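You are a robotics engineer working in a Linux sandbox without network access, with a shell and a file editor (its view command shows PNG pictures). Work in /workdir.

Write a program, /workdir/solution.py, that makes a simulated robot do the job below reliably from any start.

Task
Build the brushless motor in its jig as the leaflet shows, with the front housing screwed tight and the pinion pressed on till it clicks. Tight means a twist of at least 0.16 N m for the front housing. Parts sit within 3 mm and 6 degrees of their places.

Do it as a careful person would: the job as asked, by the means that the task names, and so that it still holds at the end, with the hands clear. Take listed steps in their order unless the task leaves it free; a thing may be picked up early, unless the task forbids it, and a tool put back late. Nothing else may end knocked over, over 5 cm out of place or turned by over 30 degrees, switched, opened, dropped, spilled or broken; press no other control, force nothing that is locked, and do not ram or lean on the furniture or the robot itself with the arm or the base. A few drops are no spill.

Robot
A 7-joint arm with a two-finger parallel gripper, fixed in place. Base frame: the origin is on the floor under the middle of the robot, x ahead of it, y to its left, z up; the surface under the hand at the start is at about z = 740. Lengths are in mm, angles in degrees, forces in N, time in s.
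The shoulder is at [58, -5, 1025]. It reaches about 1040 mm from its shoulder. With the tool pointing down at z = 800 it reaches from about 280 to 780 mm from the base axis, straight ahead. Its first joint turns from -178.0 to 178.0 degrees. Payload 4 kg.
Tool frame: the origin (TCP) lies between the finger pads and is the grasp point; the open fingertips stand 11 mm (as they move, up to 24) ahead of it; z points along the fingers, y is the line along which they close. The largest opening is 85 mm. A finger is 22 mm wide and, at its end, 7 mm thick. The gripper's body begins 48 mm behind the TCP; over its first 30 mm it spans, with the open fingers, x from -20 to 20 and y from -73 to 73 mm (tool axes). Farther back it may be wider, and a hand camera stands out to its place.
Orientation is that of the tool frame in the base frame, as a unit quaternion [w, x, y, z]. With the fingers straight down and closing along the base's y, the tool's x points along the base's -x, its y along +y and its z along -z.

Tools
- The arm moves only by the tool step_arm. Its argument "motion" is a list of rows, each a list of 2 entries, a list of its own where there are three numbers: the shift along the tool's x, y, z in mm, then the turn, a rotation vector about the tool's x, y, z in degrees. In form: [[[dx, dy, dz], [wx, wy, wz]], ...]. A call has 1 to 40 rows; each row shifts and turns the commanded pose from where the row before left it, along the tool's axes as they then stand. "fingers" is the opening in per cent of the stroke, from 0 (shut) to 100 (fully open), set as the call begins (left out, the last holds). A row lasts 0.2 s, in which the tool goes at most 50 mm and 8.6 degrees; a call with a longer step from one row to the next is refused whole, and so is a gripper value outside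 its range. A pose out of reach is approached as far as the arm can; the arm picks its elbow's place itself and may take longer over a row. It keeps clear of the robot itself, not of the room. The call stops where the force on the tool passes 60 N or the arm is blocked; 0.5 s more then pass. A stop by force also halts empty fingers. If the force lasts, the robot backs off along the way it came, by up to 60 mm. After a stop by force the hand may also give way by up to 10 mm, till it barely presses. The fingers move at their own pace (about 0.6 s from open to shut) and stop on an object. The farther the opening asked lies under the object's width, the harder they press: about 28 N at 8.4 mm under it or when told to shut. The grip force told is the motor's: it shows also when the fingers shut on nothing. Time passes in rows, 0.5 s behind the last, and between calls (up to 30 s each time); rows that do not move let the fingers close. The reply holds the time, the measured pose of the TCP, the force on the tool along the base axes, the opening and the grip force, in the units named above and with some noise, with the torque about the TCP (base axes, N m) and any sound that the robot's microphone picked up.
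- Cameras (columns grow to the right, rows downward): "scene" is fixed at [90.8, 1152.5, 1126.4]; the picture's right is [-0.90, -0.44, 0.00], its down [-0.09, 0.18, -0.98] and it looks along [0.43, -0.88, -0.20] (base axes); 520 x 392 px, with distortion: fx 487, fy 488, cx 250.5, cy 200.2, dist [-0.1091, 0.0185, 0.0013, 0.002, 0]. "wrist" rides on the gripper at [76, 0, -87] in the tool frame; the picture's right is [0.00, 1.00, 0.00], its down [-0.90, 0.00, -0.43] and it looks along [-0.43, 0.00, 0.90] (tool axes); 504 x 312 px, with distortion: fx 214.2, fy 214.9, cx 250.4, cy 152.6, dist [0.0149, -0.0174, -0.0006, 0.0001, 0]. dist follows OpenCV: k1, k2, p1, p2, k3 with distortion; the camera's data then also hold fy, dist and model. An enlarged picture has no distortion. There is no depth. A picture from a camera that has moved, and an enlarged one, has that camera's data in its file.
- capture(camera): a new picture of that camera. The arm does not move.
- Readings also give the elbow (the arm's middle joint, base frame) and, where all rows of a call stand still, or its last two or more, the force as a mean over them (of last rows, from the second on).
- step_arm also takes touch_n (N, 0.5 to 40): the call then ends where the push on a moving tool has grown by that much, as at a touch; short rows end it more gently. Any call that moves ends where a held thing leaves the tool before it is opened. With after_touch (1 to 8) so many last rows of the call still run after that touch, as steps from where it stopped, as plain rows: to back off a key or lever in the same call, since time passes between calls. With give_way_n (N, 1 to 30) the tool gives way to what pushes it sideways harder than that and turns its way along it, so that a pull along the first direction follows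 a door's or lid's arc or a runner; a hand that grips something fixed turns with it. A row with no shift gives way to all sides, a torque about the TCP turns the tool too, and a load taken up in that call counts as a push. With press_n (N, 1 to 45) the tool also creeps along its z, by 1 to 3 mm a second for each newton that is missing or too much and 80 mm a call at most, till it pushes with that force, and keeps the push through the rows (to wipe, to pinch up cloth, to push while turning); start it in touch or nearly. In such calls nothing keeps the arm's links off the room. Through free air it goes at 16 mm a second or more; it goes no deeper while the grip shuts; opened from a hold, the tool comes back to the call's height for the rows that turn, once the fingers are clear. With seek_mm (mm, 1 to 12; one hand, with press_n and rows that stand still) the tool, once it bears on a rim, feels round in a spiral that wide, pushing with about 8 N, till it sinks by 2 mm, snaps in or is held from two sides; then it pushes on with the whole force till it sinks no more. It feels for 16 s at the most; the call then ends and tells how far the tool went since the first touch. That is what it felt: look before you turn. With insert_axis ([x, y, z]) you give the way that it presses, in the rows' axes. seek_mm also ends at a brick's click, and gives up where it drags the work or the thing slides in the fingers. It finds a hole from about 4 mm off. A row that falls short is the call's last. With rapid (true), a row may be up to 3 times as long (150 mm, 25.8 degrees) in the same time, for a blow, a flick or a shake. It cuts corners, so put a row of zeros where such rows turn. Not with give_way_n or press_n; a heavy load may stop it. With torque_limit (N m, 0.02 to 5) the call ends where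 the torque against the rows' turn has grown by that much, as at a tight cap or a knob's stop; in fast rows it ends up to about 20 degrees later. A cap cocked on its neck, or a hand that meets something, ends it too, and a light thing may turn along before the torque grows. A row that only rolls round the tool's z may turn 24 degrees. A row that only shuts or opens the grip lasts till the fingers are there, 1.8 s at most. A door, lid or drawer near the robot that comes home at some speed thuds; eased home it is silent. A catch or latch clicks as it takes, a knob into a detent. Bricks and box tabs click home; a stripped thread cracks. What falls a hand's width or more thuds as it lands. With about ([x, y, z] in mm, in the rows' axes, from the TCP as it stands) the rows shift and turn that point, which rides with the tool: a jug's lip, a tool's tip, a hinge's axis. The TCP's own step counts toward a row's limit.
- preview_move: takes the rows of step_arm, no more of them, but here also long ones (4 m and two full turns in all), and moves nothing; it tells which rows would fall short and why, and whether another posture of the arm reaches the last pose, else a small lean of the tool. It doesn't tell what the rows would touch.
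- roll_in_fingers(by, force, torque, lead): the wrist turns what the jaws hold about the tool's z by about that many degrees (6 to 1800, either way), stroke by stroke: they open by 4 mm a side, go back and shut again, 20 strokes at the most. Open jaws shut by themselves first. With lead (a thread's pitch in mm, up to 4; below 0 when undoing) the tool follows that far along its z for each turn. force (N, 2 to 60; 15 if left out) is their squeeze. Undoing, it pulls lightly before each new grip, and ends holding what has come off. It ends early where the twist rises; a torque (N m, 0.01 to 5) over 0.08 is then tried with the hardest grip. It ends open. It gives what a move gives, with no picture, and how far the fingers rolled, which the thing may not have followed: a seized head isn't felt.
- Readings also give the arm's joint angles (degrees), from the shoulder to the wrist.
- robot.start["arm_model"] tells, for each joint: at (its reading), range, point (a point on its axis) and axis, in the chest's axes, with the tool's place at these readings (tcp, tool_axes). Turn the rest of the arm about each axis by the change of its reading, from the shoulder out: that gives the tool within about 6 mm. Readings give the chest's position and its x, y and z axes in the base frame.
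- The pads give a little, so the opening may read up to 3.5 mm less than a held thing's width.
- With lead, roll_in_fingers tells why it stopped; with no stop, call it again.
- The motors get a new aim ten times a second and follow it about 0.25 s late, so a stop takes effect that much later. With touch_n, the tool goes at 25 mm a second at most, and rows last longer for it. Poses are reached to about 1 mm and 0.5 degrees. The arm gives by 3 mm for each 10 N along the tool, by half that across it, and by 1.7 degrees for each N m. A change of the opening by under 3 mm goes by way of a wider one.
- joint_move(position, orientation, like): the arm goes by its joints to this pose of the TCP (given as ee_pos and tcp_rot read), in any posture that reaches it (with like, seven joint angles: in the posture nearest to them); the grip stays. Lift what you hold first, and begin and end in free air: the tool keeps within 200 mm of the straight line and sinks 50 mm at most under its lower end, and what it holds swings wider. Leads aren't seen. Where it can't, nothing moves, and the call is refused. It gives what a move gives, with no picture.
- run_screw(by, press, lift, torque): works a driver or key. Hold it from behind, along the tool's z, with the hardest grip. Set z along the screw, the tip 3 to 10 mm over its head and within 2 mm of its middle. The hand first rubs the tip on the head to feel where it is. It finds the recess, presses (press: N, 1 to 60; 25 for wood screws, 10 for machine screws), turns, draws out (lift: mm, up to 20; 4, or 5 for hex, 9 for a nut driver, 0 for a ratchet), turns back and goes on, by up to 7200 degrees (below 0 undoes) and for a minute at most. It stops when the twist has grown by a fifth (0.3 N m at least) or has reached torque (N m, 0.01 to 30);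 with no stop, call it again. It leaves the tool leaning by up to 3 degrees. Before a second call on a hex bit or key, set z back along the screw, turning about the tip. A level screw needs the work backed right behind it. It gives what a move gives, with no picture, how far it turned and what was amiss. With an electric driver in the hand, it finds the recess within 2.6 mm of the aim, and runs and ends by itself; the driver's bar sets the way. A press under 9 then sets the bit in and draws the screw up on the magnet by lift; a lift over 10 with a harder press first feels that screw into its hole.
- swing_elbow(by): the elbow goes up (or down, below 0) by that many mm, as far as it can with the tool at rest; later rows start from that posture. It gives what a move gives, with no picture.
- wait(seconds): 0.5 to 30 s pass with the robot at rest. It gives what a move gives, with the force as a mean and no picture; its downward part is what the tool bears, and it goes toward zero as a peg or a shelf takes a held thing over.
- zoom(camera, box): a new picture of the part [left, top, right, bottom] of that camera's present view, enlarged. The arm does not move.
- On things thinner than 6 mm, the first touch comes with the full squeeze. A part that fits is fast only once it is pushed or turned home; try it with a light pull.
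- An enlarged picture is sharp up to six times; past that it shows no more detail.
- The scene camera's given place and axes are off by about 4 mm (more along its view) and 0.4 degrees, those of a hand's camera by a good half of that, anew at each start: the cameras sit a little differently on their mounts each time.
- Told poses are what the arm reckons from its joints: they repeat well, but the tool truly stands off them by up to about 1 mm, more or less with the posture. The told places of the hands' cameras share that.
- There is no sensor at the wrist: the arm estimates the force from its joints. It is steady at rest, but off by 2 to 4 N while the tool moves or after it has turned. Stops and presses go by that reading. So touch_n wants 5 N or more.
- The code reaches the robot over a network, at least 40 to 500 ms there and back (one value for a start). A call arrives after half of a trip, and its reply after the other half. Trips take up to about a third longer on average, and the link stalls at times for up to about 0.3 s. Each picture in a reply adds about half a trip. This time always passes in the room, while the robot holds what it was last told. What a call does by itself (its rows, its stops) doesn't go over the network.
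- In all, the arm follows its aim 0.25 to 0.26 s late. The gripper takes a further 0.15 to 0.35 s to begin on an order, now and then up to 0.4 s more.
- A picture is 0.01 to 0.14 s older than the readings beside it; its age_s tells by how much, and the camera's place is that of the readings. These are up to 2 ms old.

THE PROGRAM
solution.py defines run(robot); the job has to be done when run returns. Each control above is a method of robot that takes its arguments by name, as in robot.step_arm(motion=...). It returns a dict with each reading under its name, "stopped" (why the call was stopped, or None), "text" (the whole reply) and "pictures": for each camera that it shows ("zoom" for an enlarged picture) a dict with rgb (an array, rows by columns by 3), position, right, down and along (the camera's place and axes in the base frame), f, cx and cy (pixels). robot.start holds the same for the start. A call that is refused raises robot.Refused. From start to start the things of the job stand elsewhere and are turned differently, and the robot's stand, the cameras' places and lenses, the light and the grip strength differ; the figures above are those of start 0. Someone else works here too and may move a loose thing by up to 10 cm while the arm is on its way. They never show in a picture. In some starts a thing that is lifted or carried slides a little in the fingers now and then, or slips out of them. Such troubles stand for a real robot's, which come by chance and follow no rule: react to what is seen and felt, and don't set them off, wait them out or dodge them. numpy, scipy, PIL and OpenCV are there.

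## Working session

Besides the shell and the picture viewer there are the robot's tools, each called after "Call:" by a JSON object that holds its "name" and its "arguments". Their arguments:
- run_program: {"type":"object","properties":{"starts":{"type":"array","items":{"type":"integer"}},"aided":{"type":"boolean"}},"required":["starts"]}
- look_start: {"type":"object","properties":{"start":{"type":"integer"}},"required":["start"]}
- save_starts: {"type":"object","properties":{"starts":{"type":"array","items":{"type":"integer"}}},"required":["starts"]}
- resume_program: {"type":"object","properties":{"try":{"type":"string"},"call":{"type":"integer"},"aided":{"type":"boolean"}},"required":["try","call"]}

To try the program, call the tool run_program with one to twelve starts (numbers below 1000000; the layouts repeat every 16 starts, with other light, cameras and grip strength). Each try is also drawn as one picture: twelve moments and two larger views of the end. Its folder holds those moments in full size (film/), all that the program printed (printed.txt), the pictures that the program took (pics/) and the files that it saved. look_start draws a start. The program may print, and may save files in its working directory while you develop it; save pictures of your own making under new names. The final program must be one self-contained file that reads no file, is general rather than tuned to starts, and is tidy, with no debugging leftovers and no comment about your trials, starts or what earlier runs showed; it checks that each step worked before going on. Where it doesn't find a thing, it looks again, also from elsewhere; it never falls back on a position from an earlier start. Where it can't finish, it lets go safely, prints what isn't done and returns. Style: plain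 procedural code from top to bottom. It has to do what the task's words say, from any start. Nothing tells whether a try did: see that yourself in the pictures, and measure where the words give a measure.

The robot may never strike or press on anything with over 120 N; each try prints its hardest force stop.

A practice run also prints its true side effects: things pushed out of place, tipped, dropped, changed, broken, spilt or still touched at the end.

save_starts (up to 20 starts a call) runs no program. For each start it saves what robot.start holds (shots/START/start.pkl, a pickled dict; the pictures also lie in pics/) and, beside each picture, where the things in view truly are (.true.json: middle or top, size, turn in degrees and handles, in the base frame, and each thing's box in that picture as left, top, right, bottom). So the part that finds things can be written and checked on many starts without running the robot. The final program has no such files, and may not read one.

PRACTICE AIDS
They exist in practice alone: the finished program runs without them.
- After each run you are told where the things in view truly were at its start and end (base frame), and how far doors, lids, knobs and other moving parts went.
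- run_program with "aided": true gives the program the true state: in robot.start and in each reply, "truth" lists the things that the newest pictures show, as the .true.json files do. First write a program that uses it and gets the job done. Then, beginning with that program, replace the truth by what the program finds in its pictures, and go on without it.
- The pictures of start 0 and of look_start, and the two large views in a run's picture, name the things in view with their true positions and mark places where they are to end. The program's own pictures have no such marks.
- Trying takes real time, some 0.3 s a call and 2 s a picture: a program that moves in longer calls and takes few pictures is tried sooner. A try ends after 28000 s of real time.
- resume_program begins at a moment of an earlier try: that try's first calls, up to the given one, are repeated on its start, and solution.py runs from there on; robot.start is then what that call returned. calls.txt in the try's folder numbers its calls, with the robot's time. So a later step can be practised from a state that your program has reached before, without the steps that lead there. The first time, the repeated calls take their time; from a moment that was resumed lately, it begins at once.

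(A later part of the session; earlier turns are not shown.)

Call:
{"name": "run_program", "arguments": {"starts": [3,19,8,9,11,13,14,15,1,10,26,29], "aided": true}}

```text
start 3: the program ran to its end; ended at 656 s after 357 calls; force stops 0; side effects: none; picture: runs/016_start3/film.png
truly, at the start (base frame, mm): sensor disc middle [633.0, 367.0, 756.0], turned -112.0 degrees; stator middle [431.0, 241.0, 762.0], turned 73.0 degrees; rotor middle [444.0, -139.0, 750.0], turned 99.0 degrees; cooling fan middle [552.0, -217.0, 761.0], turned -79.0 degrees; heat sink middle [554.0, 237.0, 761.0], turned -73.0 degrees; front housing middle [628.0, -126.0, 776.0], turned -79.0 degrees; brass pinion middle [618.0, -187.0, 756.0], turned 161.0 degrees; rotor board middle [593.0, -168.0, 751.0], turned -79.0 degrees; motor jig middle [595.0, 70.0, 765.0], turned -90.0 degrees; motor leaflet middle [850.0, 72.0, 873.0], turned -88.0 degrees
truly, at the end (base frame, mm): heat sink middle [595.0, 70.0, 790.0], turned -92.0 degrees; front housing middle [595.0, 70.0, 812.0], turned -58.0 degrees; brass pinion middle [595.0, 71.0, 852.0], turned -173.0 degrees; motor jig middle [595.0, 70.0, 765.0], turned -90.0 degrees; rotor board middle [593.0, -168.0, 751.0], turned -79.0 degrees; stator board middle [595.0, 280.0, 744.0], turned -90.0 degrees; motor leaflet middle [850.0, 72.0, 873.0], turned -88.0 degrees
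the sensor disc is in place
the stator is in place
the rotor is in place
the cooling fan is in place
the front housing is in place
the heat sink is in place
the pinion is in place

start 19: the program ran to its end; ended at 694 s after 363 calls; force stops 0; side effects: none; picture: runs/016_start19/film.png
truly, at the start (base frame, mm): sensor disc middle [633.0, 367.0, 756.0], turned -112.0 degrees; stator middle [431.0, 241.0, 762.0], turned 73.0 degrees; rotor middle [444.0, -139.0, 750.0], turned 99.0 degrees; cooling fan middle [552.0, -217.0, 761.0], turned -79.0 degrees; heat sink middle [554.0, 237.0, 761.0], turned -73.0 degrees; front housing middle [628.0, -126.0, 776.0], turned -79.0 degrees; brass pinion middle [619.0, -187.0, 756.0], turned 161.0 degrees; motor jig middle [595.0, 70.0, 765.0], turned -90.0 degrees; stator board middle [595.0, 280.0, 744.0], turned -90.0 degrees
truly, at the end (base frame, mm): heat sink middle [595.0, 70.0, 790.0], turned -93.0 degrees; front housing middle [595.0, 70.0, 812.0], turned -59.0 degrees; brass pinion middle [595.0, 70.0, 852.0], turned -173.0 degrees; motor jig middle [595.0, 70.0, 765.0], turned -90.0 degrees; rotor board middle [594.0, -168.0, 751.0], turned -79.0 degrees; stator board middle [595.0, 280.0, 744.0], turned -90.0 degrees; motor leaflet middle [850.0, 72.0, 873.0], turned -88.0 degrees
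the sensor disc is in place
the stator is in place
the rotor is in place
the cooling fan is in place
the front housing is in place
the heat sink is in place
the pinion is in place

start 8: the program ran to its end; ended at 599 s after 358 calls; force stops 0; side effects: none; picture: runs/016_start8/film.png
truly, at the start (base frame, mm): sensor disc middle [546.0, 222.0, 748.0], turned -117.0 degrees; stator middle [467.0, 89.0, 762.0], turned 70.0 degrees; rotor middle [774.0, 191.0, 777.0], turned 179.0 degrees; cooling fan middle [601.0, -154.0, 761.0], turned -71.0 degrees; heat sink middle [464.0, 336.0, 753.0], turned -91.0 degrees; front housing middle [664.0, -53.0, 776.0], turned -71.0 degrees; brass pinion middle [684.0, -133.0, 756.0], turned -71.0 degrees; motor jig middle [645.0, 120.0, 765.0], turned -90.0 degrees; stator board middle [653.0, 322.0, 744.0], turned -84.0 degrees
truly, at the end (base frame, mm): heat sink middle [645.0, 121.0, 790.0], turned -118.0 degrees; front housing middle [645.0, 120.0, 812.0], turned -53.0 degrees; brass pinion middle [645.0, 121.0, 852.0], turned -47.0 degrees; motor jig middle [645.0, 120.0, 765.0], turned -90.0 degrees; rotor board middle [636.0, -100.0, 751.0], turned -71.0 degrees; stator board middle [653.0, 322.0, 744.0], turned -84.0 degrees; motor leaflet middle [915.0, 188.0, 873.0], turned -89.0 degrees
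the sensor disc is in place
the stator is in place
the rotor is in place
the cooling fan is in place
the front housing is in place
the heat sink is in place
the pinion is in place

start 9: the program ran to its end; ended at 693 s after 414 calls; force stops 0; side effects: none; picture: runs/016_start9/film.png
truly, at the start (base frame, mm): sensor disc middle [691.0, 51.0, 748.0], turned -118.0 degrees; stator middle [421.0, 90.0, 762.0], turned -128.0 degrees; rotor middle [648.0, -198.0, 777.0], turned -59.0 degrees; cooling fan middle [545.0, -130.0, 761.0], turned -90.0 degrees; heat sink middle [652.0, 460.0, 753.0], turned -116.0 degrees; front housing middle [637.0, -55.0, 776.0], turned -90.0 degrees; brass pinion middle [643.0, -114.0, 756.0], turned 33.0 degrees; stator board middle [617.0, 342.0, 744.0], turned -99.0 degrees
truly, at the end (base frame, mm): rotor middle [595.0, 121.0, 821.0], turned -28.0 degrees; cooling fan middle [595.0, 121.0, 828.0], turned -63.0 degrees; heat sink middle [595.0, 120.0, 790.0], turned -147.0 degrees; front housing middle [595.0, 120.0, 812.0], turned -70.0 degrees; brass pinion middle [563.0, 21.0, 750.0], turned 162.0 degrees; motor jig middle [595.0, 120.0, 765.0], turned -90.0 degrees; motor leaflet middle [846.0, 101.0, 873.0], turned -91.0 degrees; stator board middle [617.0, 342.0, 744.0], turned -99.0 degrees; rotor board middle [595.0, -90.0, 751.0], turned -90.0 degrees
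the sensor disc is in place
the stator is in place
the rotor is in place
the cooling fan is in place
the front housing is in place
the heat sink is in place
the pinion slipped out of the fingers; looking again
the pinion is nowhere to be seen. Not done: pinion

start 11: the program ran to its end; ended at 811 s after 445 calls; force stops 0; side effects: none; picture: runs/016_start11/film.png
truly, at the start (base frame, mm): sensor disc middle [601.0, 220.0, 756.0], turned 113.0 degrees; stator middle [743.0, 38.0, 762.0], turned 22.0 degrees; rotor middle [541.0, -287.0, 777.0], turned 103.0 degrees; cooling fan middle [595.0, -230.0, 761.0], turned -90.0 degrees; heat sink middle [621.0, 142.0, 761.0], turned -70.0 degrees; front housing middle [699.0, -133.0, 776.0], turned -154.0 degrees; brass pinion middle [680.0, -238.0, 756.0], turned -90.0 degrees; motor jig middle [645.0, 20.0, 765.0], turned -90.0 degrees; rotor board middle [645.0, -190.0, 751.0], turned -90.0 degrees; stator board middle [645.0, 230.0, 744.0], turned -90.0 degrees
truly, at the end (base frame, mm): heat sink middle [645.0, 20.0, 790.0], turned -83.0 degrees; front housing middle [645.0, 20.0, 812.0], turned -141.0 degrees; brass pinion middle [645.0, 20.0, 852.0], turned -10.0 degrees; motor jig middle [645.0, 20.0, 765.0], turned -90.0 degrees; stator board middle [645.0, 230.0, 744.0], turned -90.0 degrees; rotor board middle [645.0, -190.0, 751.0], turned -90.0 degrees; motor leaflet middle [914.0, -10.0, 873.0], turned -90.0 degrees
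the sensor disc is in place
the stator is in place
the rotor is in place
the cooling fan is in place
the front housing is in place
the heat sink slipped out of the fingers; looking again
the heat sink is in place
the pinion is no longer where it was; looking again
the pinion slipped out of the fingers; looking again
the pinion is in place

start 13: the program ran to its end; ended at 720 s after 403 calls; force stops 0; side effects: none; picture: runs/016_start13/film.png
truly, at the start (base frame, mm): sensor disc middle [505.0, -562.0, 748.0], turned -70.0 degrees; stator middle [408.0, -256.0, 762.0], turned 117.0 degrees; rotor middle [152.0, -527.0, 777.0], turned -100.0 degrees; cooling fan middle [203.0, -650.0, 761.0], turned -131.0 degrees; heat sink middle [638.0, -403.0, 761.0], turned -175.0 degrees; front housing middle [332.0, -618.0, 776.0], turned -6.0 degrees; brass pinion middle [234.0, -716.0, 756.0], turned -90.0 degrees; motor jig middle [435.0, -477.0, 765.0], turned -135.0 degrees; stator board middle [585.0, -330.0, 744.0], turned -134.0 degrees; rotor board middle [267.0, -653.0, 751.0], turned -131.0 degrees
truly, at the end (base frame, mm): heat sink middle [435.0, -477.0, 790.0], turned 164.0 degrees; front housing middle [435.0, -478.0, 812.0], turned 8.0 degrees; brass pinion middle [435.0, -478.0, 852.0], turned -64.0 degrees; motor jig middle [435.0, -478.0, 765.0], turned -135.0 degrees; stator board middle [585.0, -330.0, 744.0], turned -134.0 degrees; rotor board middle [267.0, -653.0, 751.0], turned -131.0 degrees; motor leaflet middle [611.0, -675.0, 873.0], turned -135.0 degrees
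the sensor disc is in place
the stator is in place
the rotor slipped out of the fingers; looking again
the rotor is in place
the cooling fan is in place
the front housing is in place
the heat sink is in place
the pinion is in place

start 14: the program ran to its end; ended at 908 s after 475 calls; force stops 0; side effects: none; picture: runs/016_start14/film.png
truly, at the start (base frame, mm): sensor disc middle [608.0, 423.0, 748.0], turned -152.0 degrees; stator middle [559.0, 77.0, 762.0], turned 144.0 degrees; rotor middle [595.0, -59.0, 785.0], turned 146.0 degrees; cooling fan middle [634.0, -133.0, 761.0], turned -88.0 degrees; heat sink middle [547.0, 296.0, 753.0], turned -94.0 degrees; front housing middle [703.0, -25.0, 776.0], turned -44.0 degrees; brass pinion middle [703.0, -157.0, 756.0], turned -20.0 degrees; motor jig middle [695.0, 120.0, 765.0], turned -90.0 degrees; rotor board middle [683.0, -92.0, 751.0], turned -88.0 degrees; stator board middle [729.0, 316.0, 744.0], turned -83.0 degrees
truly, at the end (base frame, mm): heat sink middle [695.0, 121.0, 790.0], turned -114.0 degrees; front housing middle [695.0, 120.0, 812.0], turned -27.0 degrees; brass pinion middle [695.0, 121.0, 852.0], turned -171.0 degrees; motor jig middle [695.0, 120.0, 765.0], turned -90.0 degrees; rotor board middle [683.0, -92.0, 751.0], turned -88.0 degrees; stator board middle [729.0, 316.0, 744.0], turned -83.0 degrees; motor leaflet middle [961.0, 185.0, 873.0], turned -93.0 degrees
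the sensor disc is in place
the stator is no longer where it was; looking again
the stator is in place
the rotor is in place
the cooling fan is in place
the front housing is in place
the heat sink is in place
the pinion slipped out of the fingers; looking again
the pinion slipped out of the fingers; looking again
the pinion slipped out of the fingers; looking again
the pinion is in place

start 15: the program ran to its end; ended at 800 s after 411 calls; force stops 0; side effects: none; picture: runs/016_start15/film.png
truly, at the start (base frame, mm): sensor disc middle [708.0, 233.0, 756.0], turned 91.0 degrees; stator middle [545.0, 69.0, 762.0], turned -173.0 degrees; rotor middle [608.0, -154.0, 785.0], turned 39.0 degrees; cooling fan middle [589.0, -279.0, 761.0], turned -90.0 degrees; heat sink middle [491.0, 215.0, 753.0], turned -138.0 degrees; front housing middle [672.0, -155.0, 776.0], turned -179.0 degrees; brass pinion middle [670.0, -306.0, 756.0], turned -23.0 degrees; stator board middle [661.0, 197.0, 744.0], turned -95.0 degrees
truly, at the end (base frame, mm): rotor middle [645.0, -30.0, 821.0], turned 51.0 degrees; heat sink middle [645.0, -30.0, 790.0], turned -144.0 degrees; front housing middle [645.0, -30.0, 812.0], turned -168.0 degrees; brass pinion middle [633.0, -135.0, 750.0], turned -2.0 degrees; motor jig middle [645.0, -30.0, 765.0], turned -90.0 degrees; rotor board middle [639.0, -239.0, 751.0], turned -90.0 degrees; motor leaflet middle [902.0, -30.0, 873.0], turned -91.0 degrees; stator board middle [661.0, 197.0, 744.0], turned -95.0 degrees
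the sensor disc is no longer where it was; looking again
the sensor disc is in place
the stator is in place
the rotor is in place
the cooling fan is in place
the front housing is in place
the heat sink slipped out of the fingers; looking again
the heat sink slipped out of the fingers; looking again
the heat sink is in place
the pinion slipped out of the fingers; looking again
the fingers met something beside the pinion; looking again
there is no way to grip the pinion. Not done: pinion

start 1: the program ran to its end; ended at 181 s after 102 calls; force stops 0; side effects: none; picture: runs/016_start1/film.png
truly, at the start (base frame, mm): sensor disc middle [580.0, 360.0, 756.0], turned 16.0 degrees; stator middle [453.0, 334.0, 762.0], turned -130.0 degrees; rotor middle [499.0, 197.0, 777.0], turned -117.0 degrees; cooling fan middle [523.0, -55.0, 761.0], turned -90.0 degrees; heat sink middle [665.0, 396.0, 761.0], turned 78.0 degrees; front housing middle [606.0, 6.0, 776.0], turned -4.0 degrees; brass pinion middle [608.0, -63.0, 756.0], turned -90.0 degrees; rotor board middle [573.0, -15.0, 751.0], turned -90.0 degrees; motor jig middle [595.0, 170.0, 765.0], turned -90.0 degrees; motor leaflet middle [847.0, 153.0, 873.0], turned -95.0 degrees
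truly, at the end (base frame, mm): sensor disc middle [595.0, 170.0, 782.0], turned 13.0 degrees; stator middle [504.0, 232.0, 758.0], turned 91.0 degrees; rotor middle [501.0, 155.0, 750.0], turned -176.0 degrees; cooling fan middle [523.0, -55.0, 761.0], turned -90.0 degrees; heat sink middle [665.0, 396.0, 761.0], turned 78.0 degrees; front housing middle [606.0, 6.0, 776.0], turned -4.0 degrees; brass pinion middle [608.0, -63.0, 756.0], turned -90.0 degrees; motor jig middle [595.0, 170.0, 765.0], turned -90.0 degrees; stator board middle [595.0, 380.0, 744.0], turned -90.0 degrees; rotor board middle [573.0, -15.0, 751.0], turned -90.0 degrees; motor leaflet middle [847.0, 153.0, 873.0], turned -95.0 degrees
the sensor disc slipped out of the fingers; looking again
the sensor disc is in place
the stator slipped out of the fingers; looking again
there is no way to grip the stator. Not done: stator, rotor, cooling fan, front housing, heat sink, pinion

start 10: the program ran to its end; ended at 550 s after 337 calls; force stops 0; side effects: none; picture: runs/016_start10/film.png
truly, at the start (base frame, mm): sensor disc middle [704.0, 349.0, 753.0], turned -13.0 degrees; stator middle [491.0, 471.0, 762.0], turned 87.0 degrees; rotor middle [730.0, -93.0, 777.0], turned -1.0 degrees; cooling fan middle [543.0, -127.0, 761.0], turned -87.0 degrees; heat sink middle [415.0, 202.0, 753.0], turned -169.0 degrees; front housing middle [632.0, 50.0, 763.0], turned 176.0 degrees; brass pinion middle [628.0, -130.0, 756.0], turned -87.0 degrees; rotor board middle [591.0, -84.0, 751.0], turned -87.0 degrees
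truly, at the end (base frame, mm): stator middle [595.0, 170.0, 800.0], turned 58.0 degrees; rotor middle [595.0, 170.0, 821.0], turned 32.0 degrees; cooling fan middle [595.0, 169.0, 828.0], turned -70.0 degrees; heat sink middle [415.0, 202.0, 753.0], turned -169.0 degrees; front housing middle [722.0, 107.0, 762.0], turned 35.0 degrees; brass pinion middle [628.0, -130.0, 756.0], turned -87.0 degrees; motor leaflet middle [851.0, 180.0, 873.0], turned -93.0 degrees; motor jig middle [595.0, 170.0, 765.0], turned -90.0 degrees; rotor board middle [591.0, -84.0, 751.0], turned -87.0 degrees; stator board middle [599.0, 361.0, 744.0], turned -80.0 degrees
the sensor disc is in place
the stator is in place
the jig isn't where it was; looking again
the rotor is in place
the cooling fan is in place
the front housing slipped out of the fingers; looking again
the front housing is no longer where it was; looking again
the front housing is no longer where it was; looking again
the front housing is no longer where it was; looking again
the front housing is no longer where it was; looking again
the front housing is no longer where it was; looking again
the front housing is no longer where it was; looking again
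there is no way to grip the front housing. Not done: front housing, heat sink, pinion

start 26: the program ran to its end; ended at 776 s after 374 calls; force stops 0; side effects: none; picture: runs/016_start26/film.png
truly, at the start (base frame, mm): sensor disc middle [704.0, 350.0, 753.0], turned -13.0 degrees; stator middle [491.0, 471.0, 762.0], turned 87.0 degrees; rotor middle [730.0, -93.0, 777.0], turned -1.0 degrees; cooling fan middle [543.0, -126.0, 761.0], turned -87.0 degrees; heat sink middle [415.0, 203.0, 753.0], turned -169.0 degrees; front housing middle [632.0, 51.0, 763.0], turned 176.0 degrees; brass pinion middle [628.0, -130.0, 756.0], turned -87.0 degrees; rotor board middle [591.0, -84.0, 751.0], turned -87.0 degrees; motor jig middle [595.0, 170.0, 765.0], turned -90.0 degrees
truly, at the end (base frame, mm): heat sink middle [595.0, 170.0, 790.0], turned 180.0 degrees; front housing middle [595.0, 170.0, 812.0], turned -75.0 degrees; brass pinion middle [595.0, 170.0, 852.0], turned -56.0 degrees; motor jig middle [595.0, 170.0, 765.0], turned -90.0 degrees; rotor board middle [591.0, -84.0, 751.0], turned -87.0 degrees; stator board middle [599.0, 361.0, 744.0], turned -80.0 degrees; motor leaflet middle [851.0, 180.0, 873.0], turned -93.0 degrees
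the sensor disc is no longer where it was; looking again
the sensor disc is in place
the stator is in place
the rotor is in place
the cooling fan is in place
the front housing is in place
the heat sink is in place
the pinion is in place

start 29: the program ran to its end; ended at 657 s after 327 calls; force stops 0; side effects: none; picture: runs/016_start29/film.png
truly, at the start (base frame, mm): sensor disc middle [505.0, -562.0, 748.0], turned -70.0 degrees; stator middle [408.0, -256.0, 762.0], turned 117.0 degrees; rotor middle [152.0, -527.0, 777.0], turned -100.0 degrees; cooling fan middle [203.0, -650.0, 761.0], turned -131.0 degrees; heat sink middle [638.0, -403.0, 761.0], turned -175.0 degrees; front housing middle [332.0, -618.0, 776.0], turned -6.0 degrees; brass pinion middle [234.0, -716.0, 756.0], turned -90.0 degrees; motor jig middle [435.0, -477.0, 765.0], turned -135.0 degrees; rotor board middle [267.0, -653.0, 751.0], turned -131.0 degrees; stator board middle [585.0, -330.0, 744.0], turned -134.0 degrees
truly, at the end (base frame, mm): heat sink middle [435.0, -477.0, 790.0], turned 167.0 degrees; front housing middle [435.0, -477.0, 812.0], turned 8.0 degrees; brass pinion middle [435.0, -478.0, 852.0], turned -65.0 degrees; motor jig middle [435.0, -477.0, 765.0], turned -135.0 degrees; stator board middle [585.0, -330.0, 744.0], turned -134.0 degrees; rotor board middle [267.0, -653.0, 751.0], turned -131.0 degrees; motor leaflet middle [611.0, -675.0, 873.0], turned -135.0 degrees
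the sensor disc is in place
the stator is in place
the rotor is in place
the cooling fan is in place
the front housing is in place
the heat sink is in place
the pinion is in place
```

```bash
cd /workdir && ls && wc -l src/*.py && cat build.sh ev.sh && cat src/a_head.py src/b_motion.py
```

```text
build.sh
ev.sh
lib0.py
mont.py
pics
runs
shots
solution.py
src
start0
vlib.py
    9 src/a_head.py
  177 src/b_motion.py
  103 src/c_shapes.py
  186 src/d_vision.py
   61 src/dev.py
  183 src/e_find.py
  261 src/f_plan.py
  562 src/g_job.py
 1542 total
#!/bin/bash
cd /workdir; cat src/a_head.py src/b_motion.py src/c_shapes.py src/d_vision.py src/e_find.py src/f_plan.py src/g_job.py > solution.py
[ "$1" = final ] || cat src/dev.py $1 >> solution.py
python -c "import ast;ast.parse(open('solution.py').read())" && wc -l solution.py
#!/bin/bash
# notable events in runs
for d in "$@"; do echo "== $d"; grep -h "RAISED\|-> None *$\|False\|feel_for_hole\|set_down\|push_home\|heard\|left the tool\|passed its limit\|check_jig\|grip lean [^0]\|fell short\|stopped: " $d/dev.txt | grep -v " pick  -> None\| screw <\|twist at the wrist\|heard: snap" | cut -c1-${W:-210}; done
"""Builds the brushless motor in its jig, in the order of the leaflet."""
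import copy
import itertools
from types import SimpleNamespace

import cv2
import numpy as np
from scipy.spatial.transform import Rotation

UP = np.array([0.0, 0.0, 1.0])
DOWN = np.diag([-1.0, 1.0, -1.0])
STILL = [[0, 0, 0], [0, 0, 0]]
UPPER_ARM, FOREARM, HAND = 420.8, 314.4, 309.5
TABLE = 740.0

S = SimpleNamespace()


    """A step went wrong in a way that a new look and a new try may mend."""


class Stuck(Exception):
    """The job can't be carried on."""


# ---------------------------------------------------------------- geometry

def unit(v):
    return np.asarray(v, float) / max(np.linalg.norm(v), 1e-9)


def turn(axis, degrees):
    return Rotation.from_rotvec(unit(axis) * np.radians(degrees)).as_matrix()


def turn_onto(a, b):
    """The shortest rotation that takes direction a to direction b."""
    axis = np.cross(a, b)
    if np.linalg.norm(axis) < 1e-9:
        axis = np.cross(a, [0.6, 0.8, 0.01])
    return turn(axis, angle(a, b))


def angle(a, b):
    return np.degrees(np.arctan2(np.linalg.norm(np.cross(a, b)), np.dot(a, b)))


def heading(degrees):
    return np.array([np.cos(np.radians(degrees)), np.sin(np.radians(degrees)), 0.0])


def bearing(v):
    return np.degrees(np.arctan2(v[1], v[0]))


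def wrap(degrees):
    return (degrees + 180.0) % 360.0 - 180.0


def at_height(p, z):
    return np.array([p[0], p[1], z], float)


def flat_distance(a, b):
    return float(np.hypot(a[0] - b[0], a[1] - b[1]))


# ---------------------------------------------------------------- the arm

def posture(p, R):
    """Joint angles for a tool pose with the elbow up, or None if it is out of easy reach."""
    wrist = p - HAND * R[:, 2] - S.shoulder
    span = np.linalg.norm(wrist)
    if not 260 < span < UPPER_ARM + FOREARM - 9 or np.hypot(*wrist[:2]) < 120:
        return None
    j1 = bearing(wrist)
    j4 = np.arccos((span ** 2 - UPPER_ARM ** 2 - FOREARM ** 2) / (2 * UPPER_ARM * FOREARM))
    j2 = np.arccos(wrist[2] / span) - np.arctan2(FOREARM * np.sin(j4), UPPER_ARM + FOREARM * np.cos(j4))
    W = (turn(UP, j1) @ turn([0, 1, 0], np.degrees(j2 + j4))).T @ R
    j5, j6 = -bearing(W[:, 2]), angle(W[:, 2], UP)
    j7 = wrap(180 - bearing([-W[2, 0], W[2, 1]]))
    return np.array([j1, np.degrees(j2), 0.0, np.degrees(j4), j5, j6, j7])


def reachable(p, R):
    q = posture(p, R)
    return q is not None and abs(q[4]) < 100 and 10 < q[5] < 111 and abs(q[6]) < 166


def tool_pose(place, roll):
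    """Fingers straight down over a place, with the last joint at the angle roll."""
    return turn(UP, bearing(place - S.shoulder) + roll - 180) @ DOWN


def note(reply, free=False):
    """Takes in a reply; keeps an estimate of the commanded pose, from which the next rows count."""
    S.reply = reply
    w, x, y, z = reply["tcp_rot"]
    S.p, S.R = np.array(reply["ee_pos"], float), Rotation.from_quat([x, y, z, w]).as_matrix()
    S.width = reply["grip_width"]
    S.sounds += " ".join(line for line in reply["text"].splitlines() if line.startswith("heard"))
    if free and not reply["stopped"] and np.linalg.norm(S.p - S.aim_p) < 2.5:
        S.aim_p = S.aim_p + 0.25 * (S.p - S.aim_p)
        S.aim_R = S.aim_R @ Rotation.from_rotvec(0.25 * Rotation.from_matrix(S.aim_R.T @ S.R).as_rotvec()).as_matrix()
    else:
        S.aim_p, S.aim_R = S.p.copy(), S.R.copy()
    return reply


def lean_and_yaw(p, R):
    """Splits an orientation into a lean and a yaw that is unwound as the last joint is."""
    lean = turn_onto(-UP, R[:, 2])
    yaw, out = bearing((lean.T @ R @ DOWN)[:, 0]), bearing(p - S.shoulder)
    q = posture(within_reach(p, R), R)
    near = out - 180 + (wrap(yaw - out + 180) if q is None else q[6])
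    return Rotation.from_matrix(lean).as_rotvec(degrees=True), near + wrap(yaw - near)


def within_reach(p, R):
    """The place p, drawn toward the shoulder as far as the arm's length needs."""
    wrist = p - HAND * R[:, 2] - S.shoulder
    over = np.hypot(*wrist[:2]) - np.sqrt(max((UPPER_ARM + FOREARM - 12) ** 2 - wrist[2] ** 2, 0))
    return p - max(over, 0) * heading(bearing(wrist))


def between(start, end, step, lean_step, yaw_step):
    """Poses on a straight line that keep the last joint off its stop."""
    (lean0, yaw0), (lean1, yaw1) = lean_and_yaw(*start), lean_and_yaw(*end)
    if abs(wrap(yaw1 - yaw0)) < 10:
        yaw1 = yaw0 + wrap(yaw1 - yaw0)
    n = np.ceil(max(1, np.linalg.norm(end[0] - start[0]) / step, np.linalg.norm(lean1 - lean0) / lean_step,
                    abs(yaw1 - yaw0) / yaw_step))
    return [(start[0] + t * (end[0] - start[0]),
             Rotation.from_rotvec(lean0 + t * (lean1 - lean0), degrees=True).as_matrix()
             @ turn(UP, yaw0 + t * (yaw1 - yaw0)) @ DOWN) for t in np.arange(1, n + 1) / n]


def move(p, R=None, step=25.0, **options):
    """Moves the tool on a straight line; returns False if it was stopped on the way."""
    p, R = np.array(p, float), S.aim_R if R is None else R
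    poses = between((S.aim_p, S.aim_R), (p, R), step, min(5, step), min(6, 2 * step))
    for first in range(0, len(poses), 40):
        rows = []
        for p1, R1 in poses[first:first + 40]:
            shift = S.aim_R.T @ (p1 - S.aim_p)
            twist = Rotation.from_matrix(S.aim_R.T @ R1).as_rotvec(degrees=True)
            rows.append([shift.tolist(), twist.tolist()])
            S.aim_p, S.aim_R = p1, R1
        stopped = note(S.robot.step_arm(motion=rows, **options), free=True)["stopped"]
        if stopped and S.held is None and "left the tool" in stopped:
            return move(p, R, step, **options)
        if stopped:
            return False
    return np.linalg.norm(S.p - p) < 4


def jump(p, R):
    """Goes to a pose by the joints, with the elbow up; returns False if it didn't get there."""
    q = posture(p, R)
    if q is None:
        return move(p, R)
    try:
        S.aim_p, S.aim_R = p, R
        quaternion = np.roll(Rotation.from_matrix(R).as_quat(), 1)
        note(S.robot.joint_move(position=p.tolist(), orientation=quaternion.tolist(), like=q.tolist()), free=True)
    except S.robot.Refused:
        S.aim_p, S.aim_R = S.p, S.R
        return move(p, R)
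    return not S.reply["stopped"] and np.linalg.norm(S.p - p) < 4


def settle(p, R=None):
    """Goes to a pose close by and takes out what the joints' friction leaves over."""
    R = S.aim_R if R is None else R
    move(p, R, step=6)
    for _ in range(4):
        if flat_distance(S.p, p) < 0.3 or S.reply["stopped"]:
            break
        move(S.aim_p + 0.7 * at_height(p - S.p, 0), R)


def set_fingers(width):
    note(S.robot.step_arm(motion=[STILL] * 3, fingers=float(np.clip(width / 0.85, 0, 100))), free=True)
```

```bash
cd /workdir && cat src/c_shapes.py src/d_vision.py
```

```text
# ---------------------------------------------------------------- shapes

def make_shape(rings, teeth=None, holes=None):
    """A turned part as a stack of rings (inner radius, outer radius, bottom, top, colour).

    teeth are (rings, count, root radius, width at the root, width at the tip), holes (count, circle, radius).
    The marks are points on the edges with their tangents: "fine" for a near look, "rough" for a blurred one.
    """
    def circle(centre, r):
        return [(centre + r * heading(a), heading(a + 90)) for a in np.linspace(0, 360, int(8 + 2.6 * r), endpoint=False)]

    rims, height, period = set(), max(ring[3] for ring in rings), 0
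    for k, (inner, outer, bottom, top, _) in enumerate(rings):
        rims |= {(r, z) for r in (inner, 0 if teeth and k in teeth[0] else outer) if r for z in (bottom, top)}
    fine = [mark for r, z in sorted(rims) for mark in circle(z * UP, r)]
    rough = list(fine)
    if holes:
        period = 360 / holes[0]
        fine += [mark for a in np.arange(0, 360, period) for mark in circle(holes[1] * heading(a) + height * UP, holes[2])]
    if teeth:
        toothed, count, root, root_width, tip_width = teeth
        period, tip = 360 / count, rings[toothed[0]][1]
        blades = tip - root > 5
        for z in (rings[toothed[0]][2], rings[toothed[-1]][3]):
            rough += [] if blades else circle(z * UP, (tip + root) / 2)
            for a in np.arange(0, 360, period):
                out, side = heading(a), heading(a + 90)
                marks = [(tip * out, side), (root * heading(a + period / 2), heading(a + period / 2 + 90))]
                for sign, t in itertools.product((-0.5, 0.5), (0.25, 0.5, 0.75) if blades else (0.5,)):
                    foot, end = root * out + sign * root_width * side, tip * out + sign * tip_width * side
                    marks.append((foot + t * (end - foot), unit(end - foot)))
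                marks = [(point + z * UP, tangent) for point, tangent in marks]
                fine += marks
                rough += marks if blades else []
    return SimpleNamespace(rings=np.array([ring[:4] for ring in rings], float), colours=[ring[4] for ring in rings],
                           fine=np.array(fine), rough=np.array(rough), period=period, height=height,
                           radius=max(ring[1] for ring in rings))


SHAPES = {
    "jig": make_shape([(22.5, 30, 19, 36.5, "black"), (18, 22.5, 34, 44, "blue"), (18, 20, 44, 50.1, "steel"),
                       (0, 18, 19, 34, "blue")]),
    "sensor disc": make_shape([(2.8, 17.4, 0, 3.4, "green"), (4, 8, 3.4, 15.7, "steel")]),
    "stator": make_shape([(10.9, 17.4, 0, 6, "copper"), (10.9, 17.4, 6, 38, "steel"), (10.9, 17.4, 38, 44, "copper")],
                         teeth=((0, 2), 36, 16.4, 1.9, 1)),
    "rotor": make_shape([(0, 2.5, 0, 6, "steel"), (0, 9.7, 6, 34, "black"), (0, 7, 34, 39.6, "brass"),
                         (0, 2.5, 39.6, 73.3, "steel")]),
    "cooling fan": make_shape([(2.9, 15, 0, 1.2, "white"), (2.9, 15, 1.2, 9, "white")], teeth=((1,), 12, 7, 1.3, 1.3)),
    "front housing": make_shape([(20.5, 22.5, 0, 55, "blue"), (7.5, 21.6, 53, 56, "blue"), (3, 7.5, 53, 56, "steel")],
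                                holes=(6, 14, 3)),
    "heat sink": make_shape([(22.85, 29, 0, 26, "red")], teeth=((0,), 30, 24.9, 3, 1.1)),
    "pinion": make_shape([(2.6, 8, 0, 6, "brass"), (0, 10, 6, 16, "brass")], teeth=((1,), 18, 8.1, 1.8, 0.8)),
}


def body(name, p, R=None):
    """A part with the middle of its underside at p and its axis along the z of R."""
    return SimpleNamespace(name=name, shape=SHAPES[name], p=np.array(p, float), R=np.eye(3) if R is None else R, score=0.0)


def middle(part):
    return part.p + part.R[:, 2] * part.shape.height / 2


def moved(part, shift, rotation=None):
    """The part shifted, and turned about its middle."""
    R = part.R if rotation is None else rotation @ part.R
    return body(part.name, middle(part) + shift - R[:, 2] * part.shape.height / 2, R)


def tip_reach(width):
    """How far the fingertips stand ahead of the TCP."""
    return np.sqrt(57.15 ** 2 - (width / 2 - 6.2) ** 2) - 33.15


def finger_boxes(width):
    """Both fingers as boxes (low corner, high corner) in the tool frame."""
    tip, y = tip_reach(width), width / 2
    right = np.array([[[-11, y, tip - 38], [11, y + 7.5, tip]], [[-12, y + 7, tip - 45], [12, y + 16, tip - 8]],
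                      [[-16, y + 10, -70], [16, y + 36, tip - 34]], [[-18, y + 20, -80], [18, 73, -46]]])
    left = right * [1, -1, 1]
    left[:, :, 1] = left[:, ::-1, 1].copy()
    return np.concatenate([right, left])


def ring_hits(part, eye, targets):
    """Where each ray from the eye first meets each ring, as a share of the way to its target."""
    o, d = (eye - part.p) @ part.R, (targets - eye) @ part.R
    inner, outer, bottom, top = part.shape.rings.T[:, :, None]
    a, b, c = d[:, 0] ** 2 + d[:, 1] ** 2 + 1e-9, d[:, :2] @ o[:2], o[:2] @ o[:2]
    with np.errstate(all="ignore"):
        caps = np.array([(bottom - o[2]) / d[:, 2], (top - o[2]) / d[:, 2]])
        wall, bore = np.sqrt(b * b - a * (c - outer ** 2)), np.sqrt(b * b - a * (c - inner ** 2))
        enter, leave = np.maximum(caps.min(0), (-b - wall) / a), np.minimum(caps.max(0), (wall - b) / a)
        enter = np.where(np.abs(a * enter + b) < bore, (bore - b) / a, enter)
        return np.where((enter < leave) & (enter > 0), enter, np.inf)


def hidden_by_fingers(view, targets):
    o, d = (view.eye - view.tool_p) @ view.tool_R, (targets - view.eye) @ view.tool_R + 1e-9
    faces = ((finger_boxes(view.width) + [[-0.8], [0.8]])[:, :, None, :] - o) / d
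    enter, leave = faces.min(1).max(2), faces.max(1).min(2)
    return ((enter < leave) & (enter > 0) & (enter < 0.995)).any(0)
# ---------------------------------------------------------------- pictures

def make_view(picture, tool_p, tool_R, width, scale=1.0):
    rgb = picture["rgb"].astype(np.float32)
    if scale < 1:
        rgb = cv2.resize(rgb, None, fx=scale, fy=scale, interpolation=cv2.INTER_AREA)
    smooth = cv2.GaussianBlur(rgb, (0, 0), 0.9)
    view = SimpleNamespace(
        picture=picture, rgb=rgb, size=np.array(rgb.shape[1::-1]), f=picture["f"] * scale,
        centre=(np.array([picture["cx"], picture["cy"]]) + 0.5) * scale - 0.5,
        told_eye=np.array(picture["position"], float),
        told_axes=Rotation.from_matrix(np.array([picture[k] for k in ("right", "down", "along")]).T).as_matrix(),
        tool_p=tool_p, tool_R=tool_R, width=width, layers=None, slack=0.3,
        slope_u=cv2.Sobel(smooth, -1, 1, 0, scale=0.125), slope_v=cv2.Sobel(smooth, -1, 0, 1, scale=0.125))
    mount(view, S.mount)
    return view


def mount(view, correction):
    """Places the camera of a view with a correction (shift and turn in the tool frame) to its told mount."""
    view.eye = view.told_eye + view.tool_R @ correction[:3]
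    view.axes = Rotation.from_rotvec(view.tool_R @ correction[3:], degrees=True).as_matrix() @ view.told_axes


def project(view, points):
    q = (points - view.eye) @ view.axes
    return view.centre + view.f * q[..., :2] / np.maximum(q[..., 2:], 1.0)


def on_plane(view, pixels, z):
    rays = np.concatenate([(pixels - view.centre) / view.f, np.ones_like(pixels[..., :1])], -1) @ view.axes.T
    return view.eye + rays * (z - view.eye[2]) / np.minimum(rays[..., 2:], -0.05)


def pixel_size(view, point):
    return max((point - view.eye) @ view.axes[:, 2], 1.0) / view.f


def in_sight(view, points):
    pixels = project(view, points)
    return ((pixels > 2) & (pixels < view.size - 3)).all(1) & ~hidden_by_fingers(view, points)


def sample(image, pixels):
    return cv2.remap(image, pixels.astype(np.float32), None, cv2.INTER_LINEAR, borderMode=cv2.BORDER_REPLICATE)


def contour(part, view, others, fine):
    """The visible points on a part's rims and sides, their normals in the picture, and the share that is in sight."""
    shape = part.shape
    marks = shape.fine if fine else shape.rough
    points, tangents = [marks[:, 0]], [marks[:, 1]]
    eye = (view.eye - part.p) @ part.R
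    for _, r, bottom, top in shape.rings:
        if np.hypot(*eye[:2]) > r + 2 and top - bottom > 3:
            heights = np.linspace(bottom, top, int((top - bottom) / 2) + 2)[1:-1, None] * UP
            for side in (-1, 1):
                points.append(heights + r * heading(bearing(eye) + side * np.degrees(np.arccos(r / np.hypot(*eye[:2])))))
                tangents.append(np.tile(UP, (len(heights), 1)))
    points, tangents = np.concatenate(points) @ part.R.T + part.p, np.concatenate(tangents) @ part.R.T
    for thing in (part, *others):
        seen = ring_hits(thing, view.eye, points).min(0) > 0.996
        points, tangents = points[seen], tangents[seen]
    pixels = project(view, points)
    along = project(view, points + 0.1 * tangents) - pixels
    normals = along[:, ::-1] * [1, -1] / (np.linalg.norm(along, axis=1, keepdims=True) + 1e-9)
    distinct = np.unique(np.rint(pixels / 2.5) @ [8, 80000] + direction(normals), return_index=True)[1]
    seen = distinct[in_sight(view, points[distinct])]
    return points[seen], normals[seen], len(seen) / max(len(distinct), 1)


def direction(normals):
    return np.rint(np.arctan2(normals[:, 1], normals[:, 0]) * 8 / np.pi).astype(int) % 8


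def edge_strength(slope_u, slope_v, nu, nv):
    """From 0 to 1: how clearly the colour changes along the normal (nu, nv) rather than across it."""
    across, along = slope_u * nu + slope_v * nv, slope_u * nv - slope_v * nu
    return np.maximum(np.sqrt((across ** 2).sum(-1)) - np.sqrt((along ** 2).sum(-1)), 0)


def nearest_edges(view, points, normals, reach):
    """For each contour point, the edge within reach (pixels) along its normal: its pixel and how clear it is."""
    steps = np.arange(-int(reach) - 2, int(reach) + 3)
    start = project(view, points)
    pixels = start[:, None] + steps[:, None] * normals[:, None]
    g = edge_strength(sample(view.slope_u, pixels), sample(view.slope_v, pixels), *normals.T[:, :, None, None])
    before, here, after = g[:, :-2], g[:, 1:-1], g[:, 2:]
    offset = steps[1:-1] + np.clip(0.5 * (after - before) / np.maximum(2 * here - before - after, 1e-3), -0.5, 0.5)
    clear = (here >= before) * (here >= after) * here ** 2 / (here ** 2 + 16) * np.exp(-2 * (offset / reach) ** 2)
    best = np.arange(len(points)), clear.argmax(1)
    return start + offset[best][:, None] * normals, clear[best]


def match_edges(part, views, others, reach):
    """Pairs the contour of a part with edges in each view; reach is in mm."""
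    pairs = []
    for view in views:
        size = pixel_size(view, middle(part))
        points, normals, share = contour(part, view, others, size < 0.7)
        if len(points):
            pixels, clear = nearest_edges(view, points, normals, max(1.6, reach / size))
            pairs.append(SimpleNamespace(view=view, local=(points - part.p) @ part.R, normals=normals, pixels=pixels,
                                         clear=clear, share=share, spread=max(0.7, 0.25 * reach / size)))
    return pairs


def misfit(part, pairs):
    return np.concatenate([((project(pair.view, pair.local @ part.R.T + part.p) - pair.pixels) * pair.normals).sum(1)
                           / pair.spread for pair in pairs])


def agreement(part, views, others, reach=0.6):
    """From 0 to 1: how much of the contour lies on edges."""
    return sum(pair.clear.sum() / (len(pair.clear) + 8) * min(1, pair.share / 0.6)
               for pair in match_edges(part, views, others, reach)) / len(views)


def solve(errors, weights, prior, spread):
    """Robust least squares for a small step; prior is where the step would go without any edges."""
    base = errors(np.zeros(len(prior)))
    J = np.array([errors(0.01 * e) - base for e in np.eye(len(prior))]).T / 0.01
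    step = np.zeros(len(prior))
    for _ in range(5):
        w = 0.25 * weights / (1 + (base + J @ step) ** 2)
        step = np.linalg.solve(J.T @ (w[:, None] * J) + np.diag(spread ** -2.0), prior / spread ** 2 - J.T @ (w * base))
    return step


def best_spin(part, views, others):
    """Turns a part about its axis so that its teeth or holes match."""
    if not part.shape.period:
        return part
    spun = [moved(part, 0, turn(part.R[:, 2], a)) for a in np.arange(6) * part.shape.period / 6]
    return max(spun, key=lambda p: agreement(p, views[:1], others, 0.8))


def fit(part, views, others, spread, reaches=(2, 1.4, 1, 0.7, 0.7), axes=np.eye(3)):
    """Moves a part till its contour lies on the edges; spread says how far it may shift along the axes and tilt.

    Where there are several views, each may slip sideways by its slack, as the arm's poses are not quite true.
    """
    views, eyes = [copy.copy(view) for view in views], [view.eye for view in views]
    slack = np.repeat([view.slack if len(views) > 1 else 0.01 for view in views], 2)
    spread = np.array([*spread, 20.0, *slack])
    gone = np.zeros(len(spread))

    def stepped(step):
        for view, eye, slip in zip(views, eyes, (gone + step)[6:].reshape(-1, 2)):
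            view.eye = eye + view.axes[:, :2] @ slip
        return moved(part, axes @ step[:3], Rotation.from_rotvec(part.R @ step[3:6], degrees=True).as_matrix())

    for k, reach in enumerate(reaches):
        if k < 3:
            part = best_spin(part, views, others)
        pairs = match_edges(part, views, others, reach)
        if not pairs:
            break
        step = solve(lambda s: misfit(stepped(s), pairs), np.concatenate([pair.clear for pair in pairs]), -gone, spread)
        part, gone = stepped(step), gone + step
    part.score = agreement(part, views, others)
    return part


def calibrate(sights, views):
    """Fits the camera's mount together with the jig, from how each view alone places the jig."""
    rows = np.concatenate([np.hstack([np.eye(3)[:, :2], -view.tool_R]) for view in views])
    x = np.linalg.lstsq(rows, np.concatenate([sight.p - TABLE * UP for sight in sights]), rcond=None)[0]
    jig, spread = body("jig", at_height(x, TABLE)), np.array([8, 8, 0.5, 2.5, 2.5, 2.5, 0.1, 0.1, 0.1])
    S.mount = S.mount + [*x[2:], 0, 0, 0]

    def errors(step):
        for view in views:
            mount(view, S.mount + step[3:])
        return misfit(moved(jig, step[:3]), pairs)

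    for reach in (1, 0.7, 0.7):
        for view in views:
            mount(view, S.mount)
        pairs = match_edges(jig, views, (), reach)
        step = solve(errors, np.concatenate([pair.clear for pair in pairs]),
                     np.array([0, 0, TABLE - jig.p[2], *-S.mount]), spread)
        jig, S.mount = moved(jig, step[:3]), S.mount + step[3:]
    return jig
```

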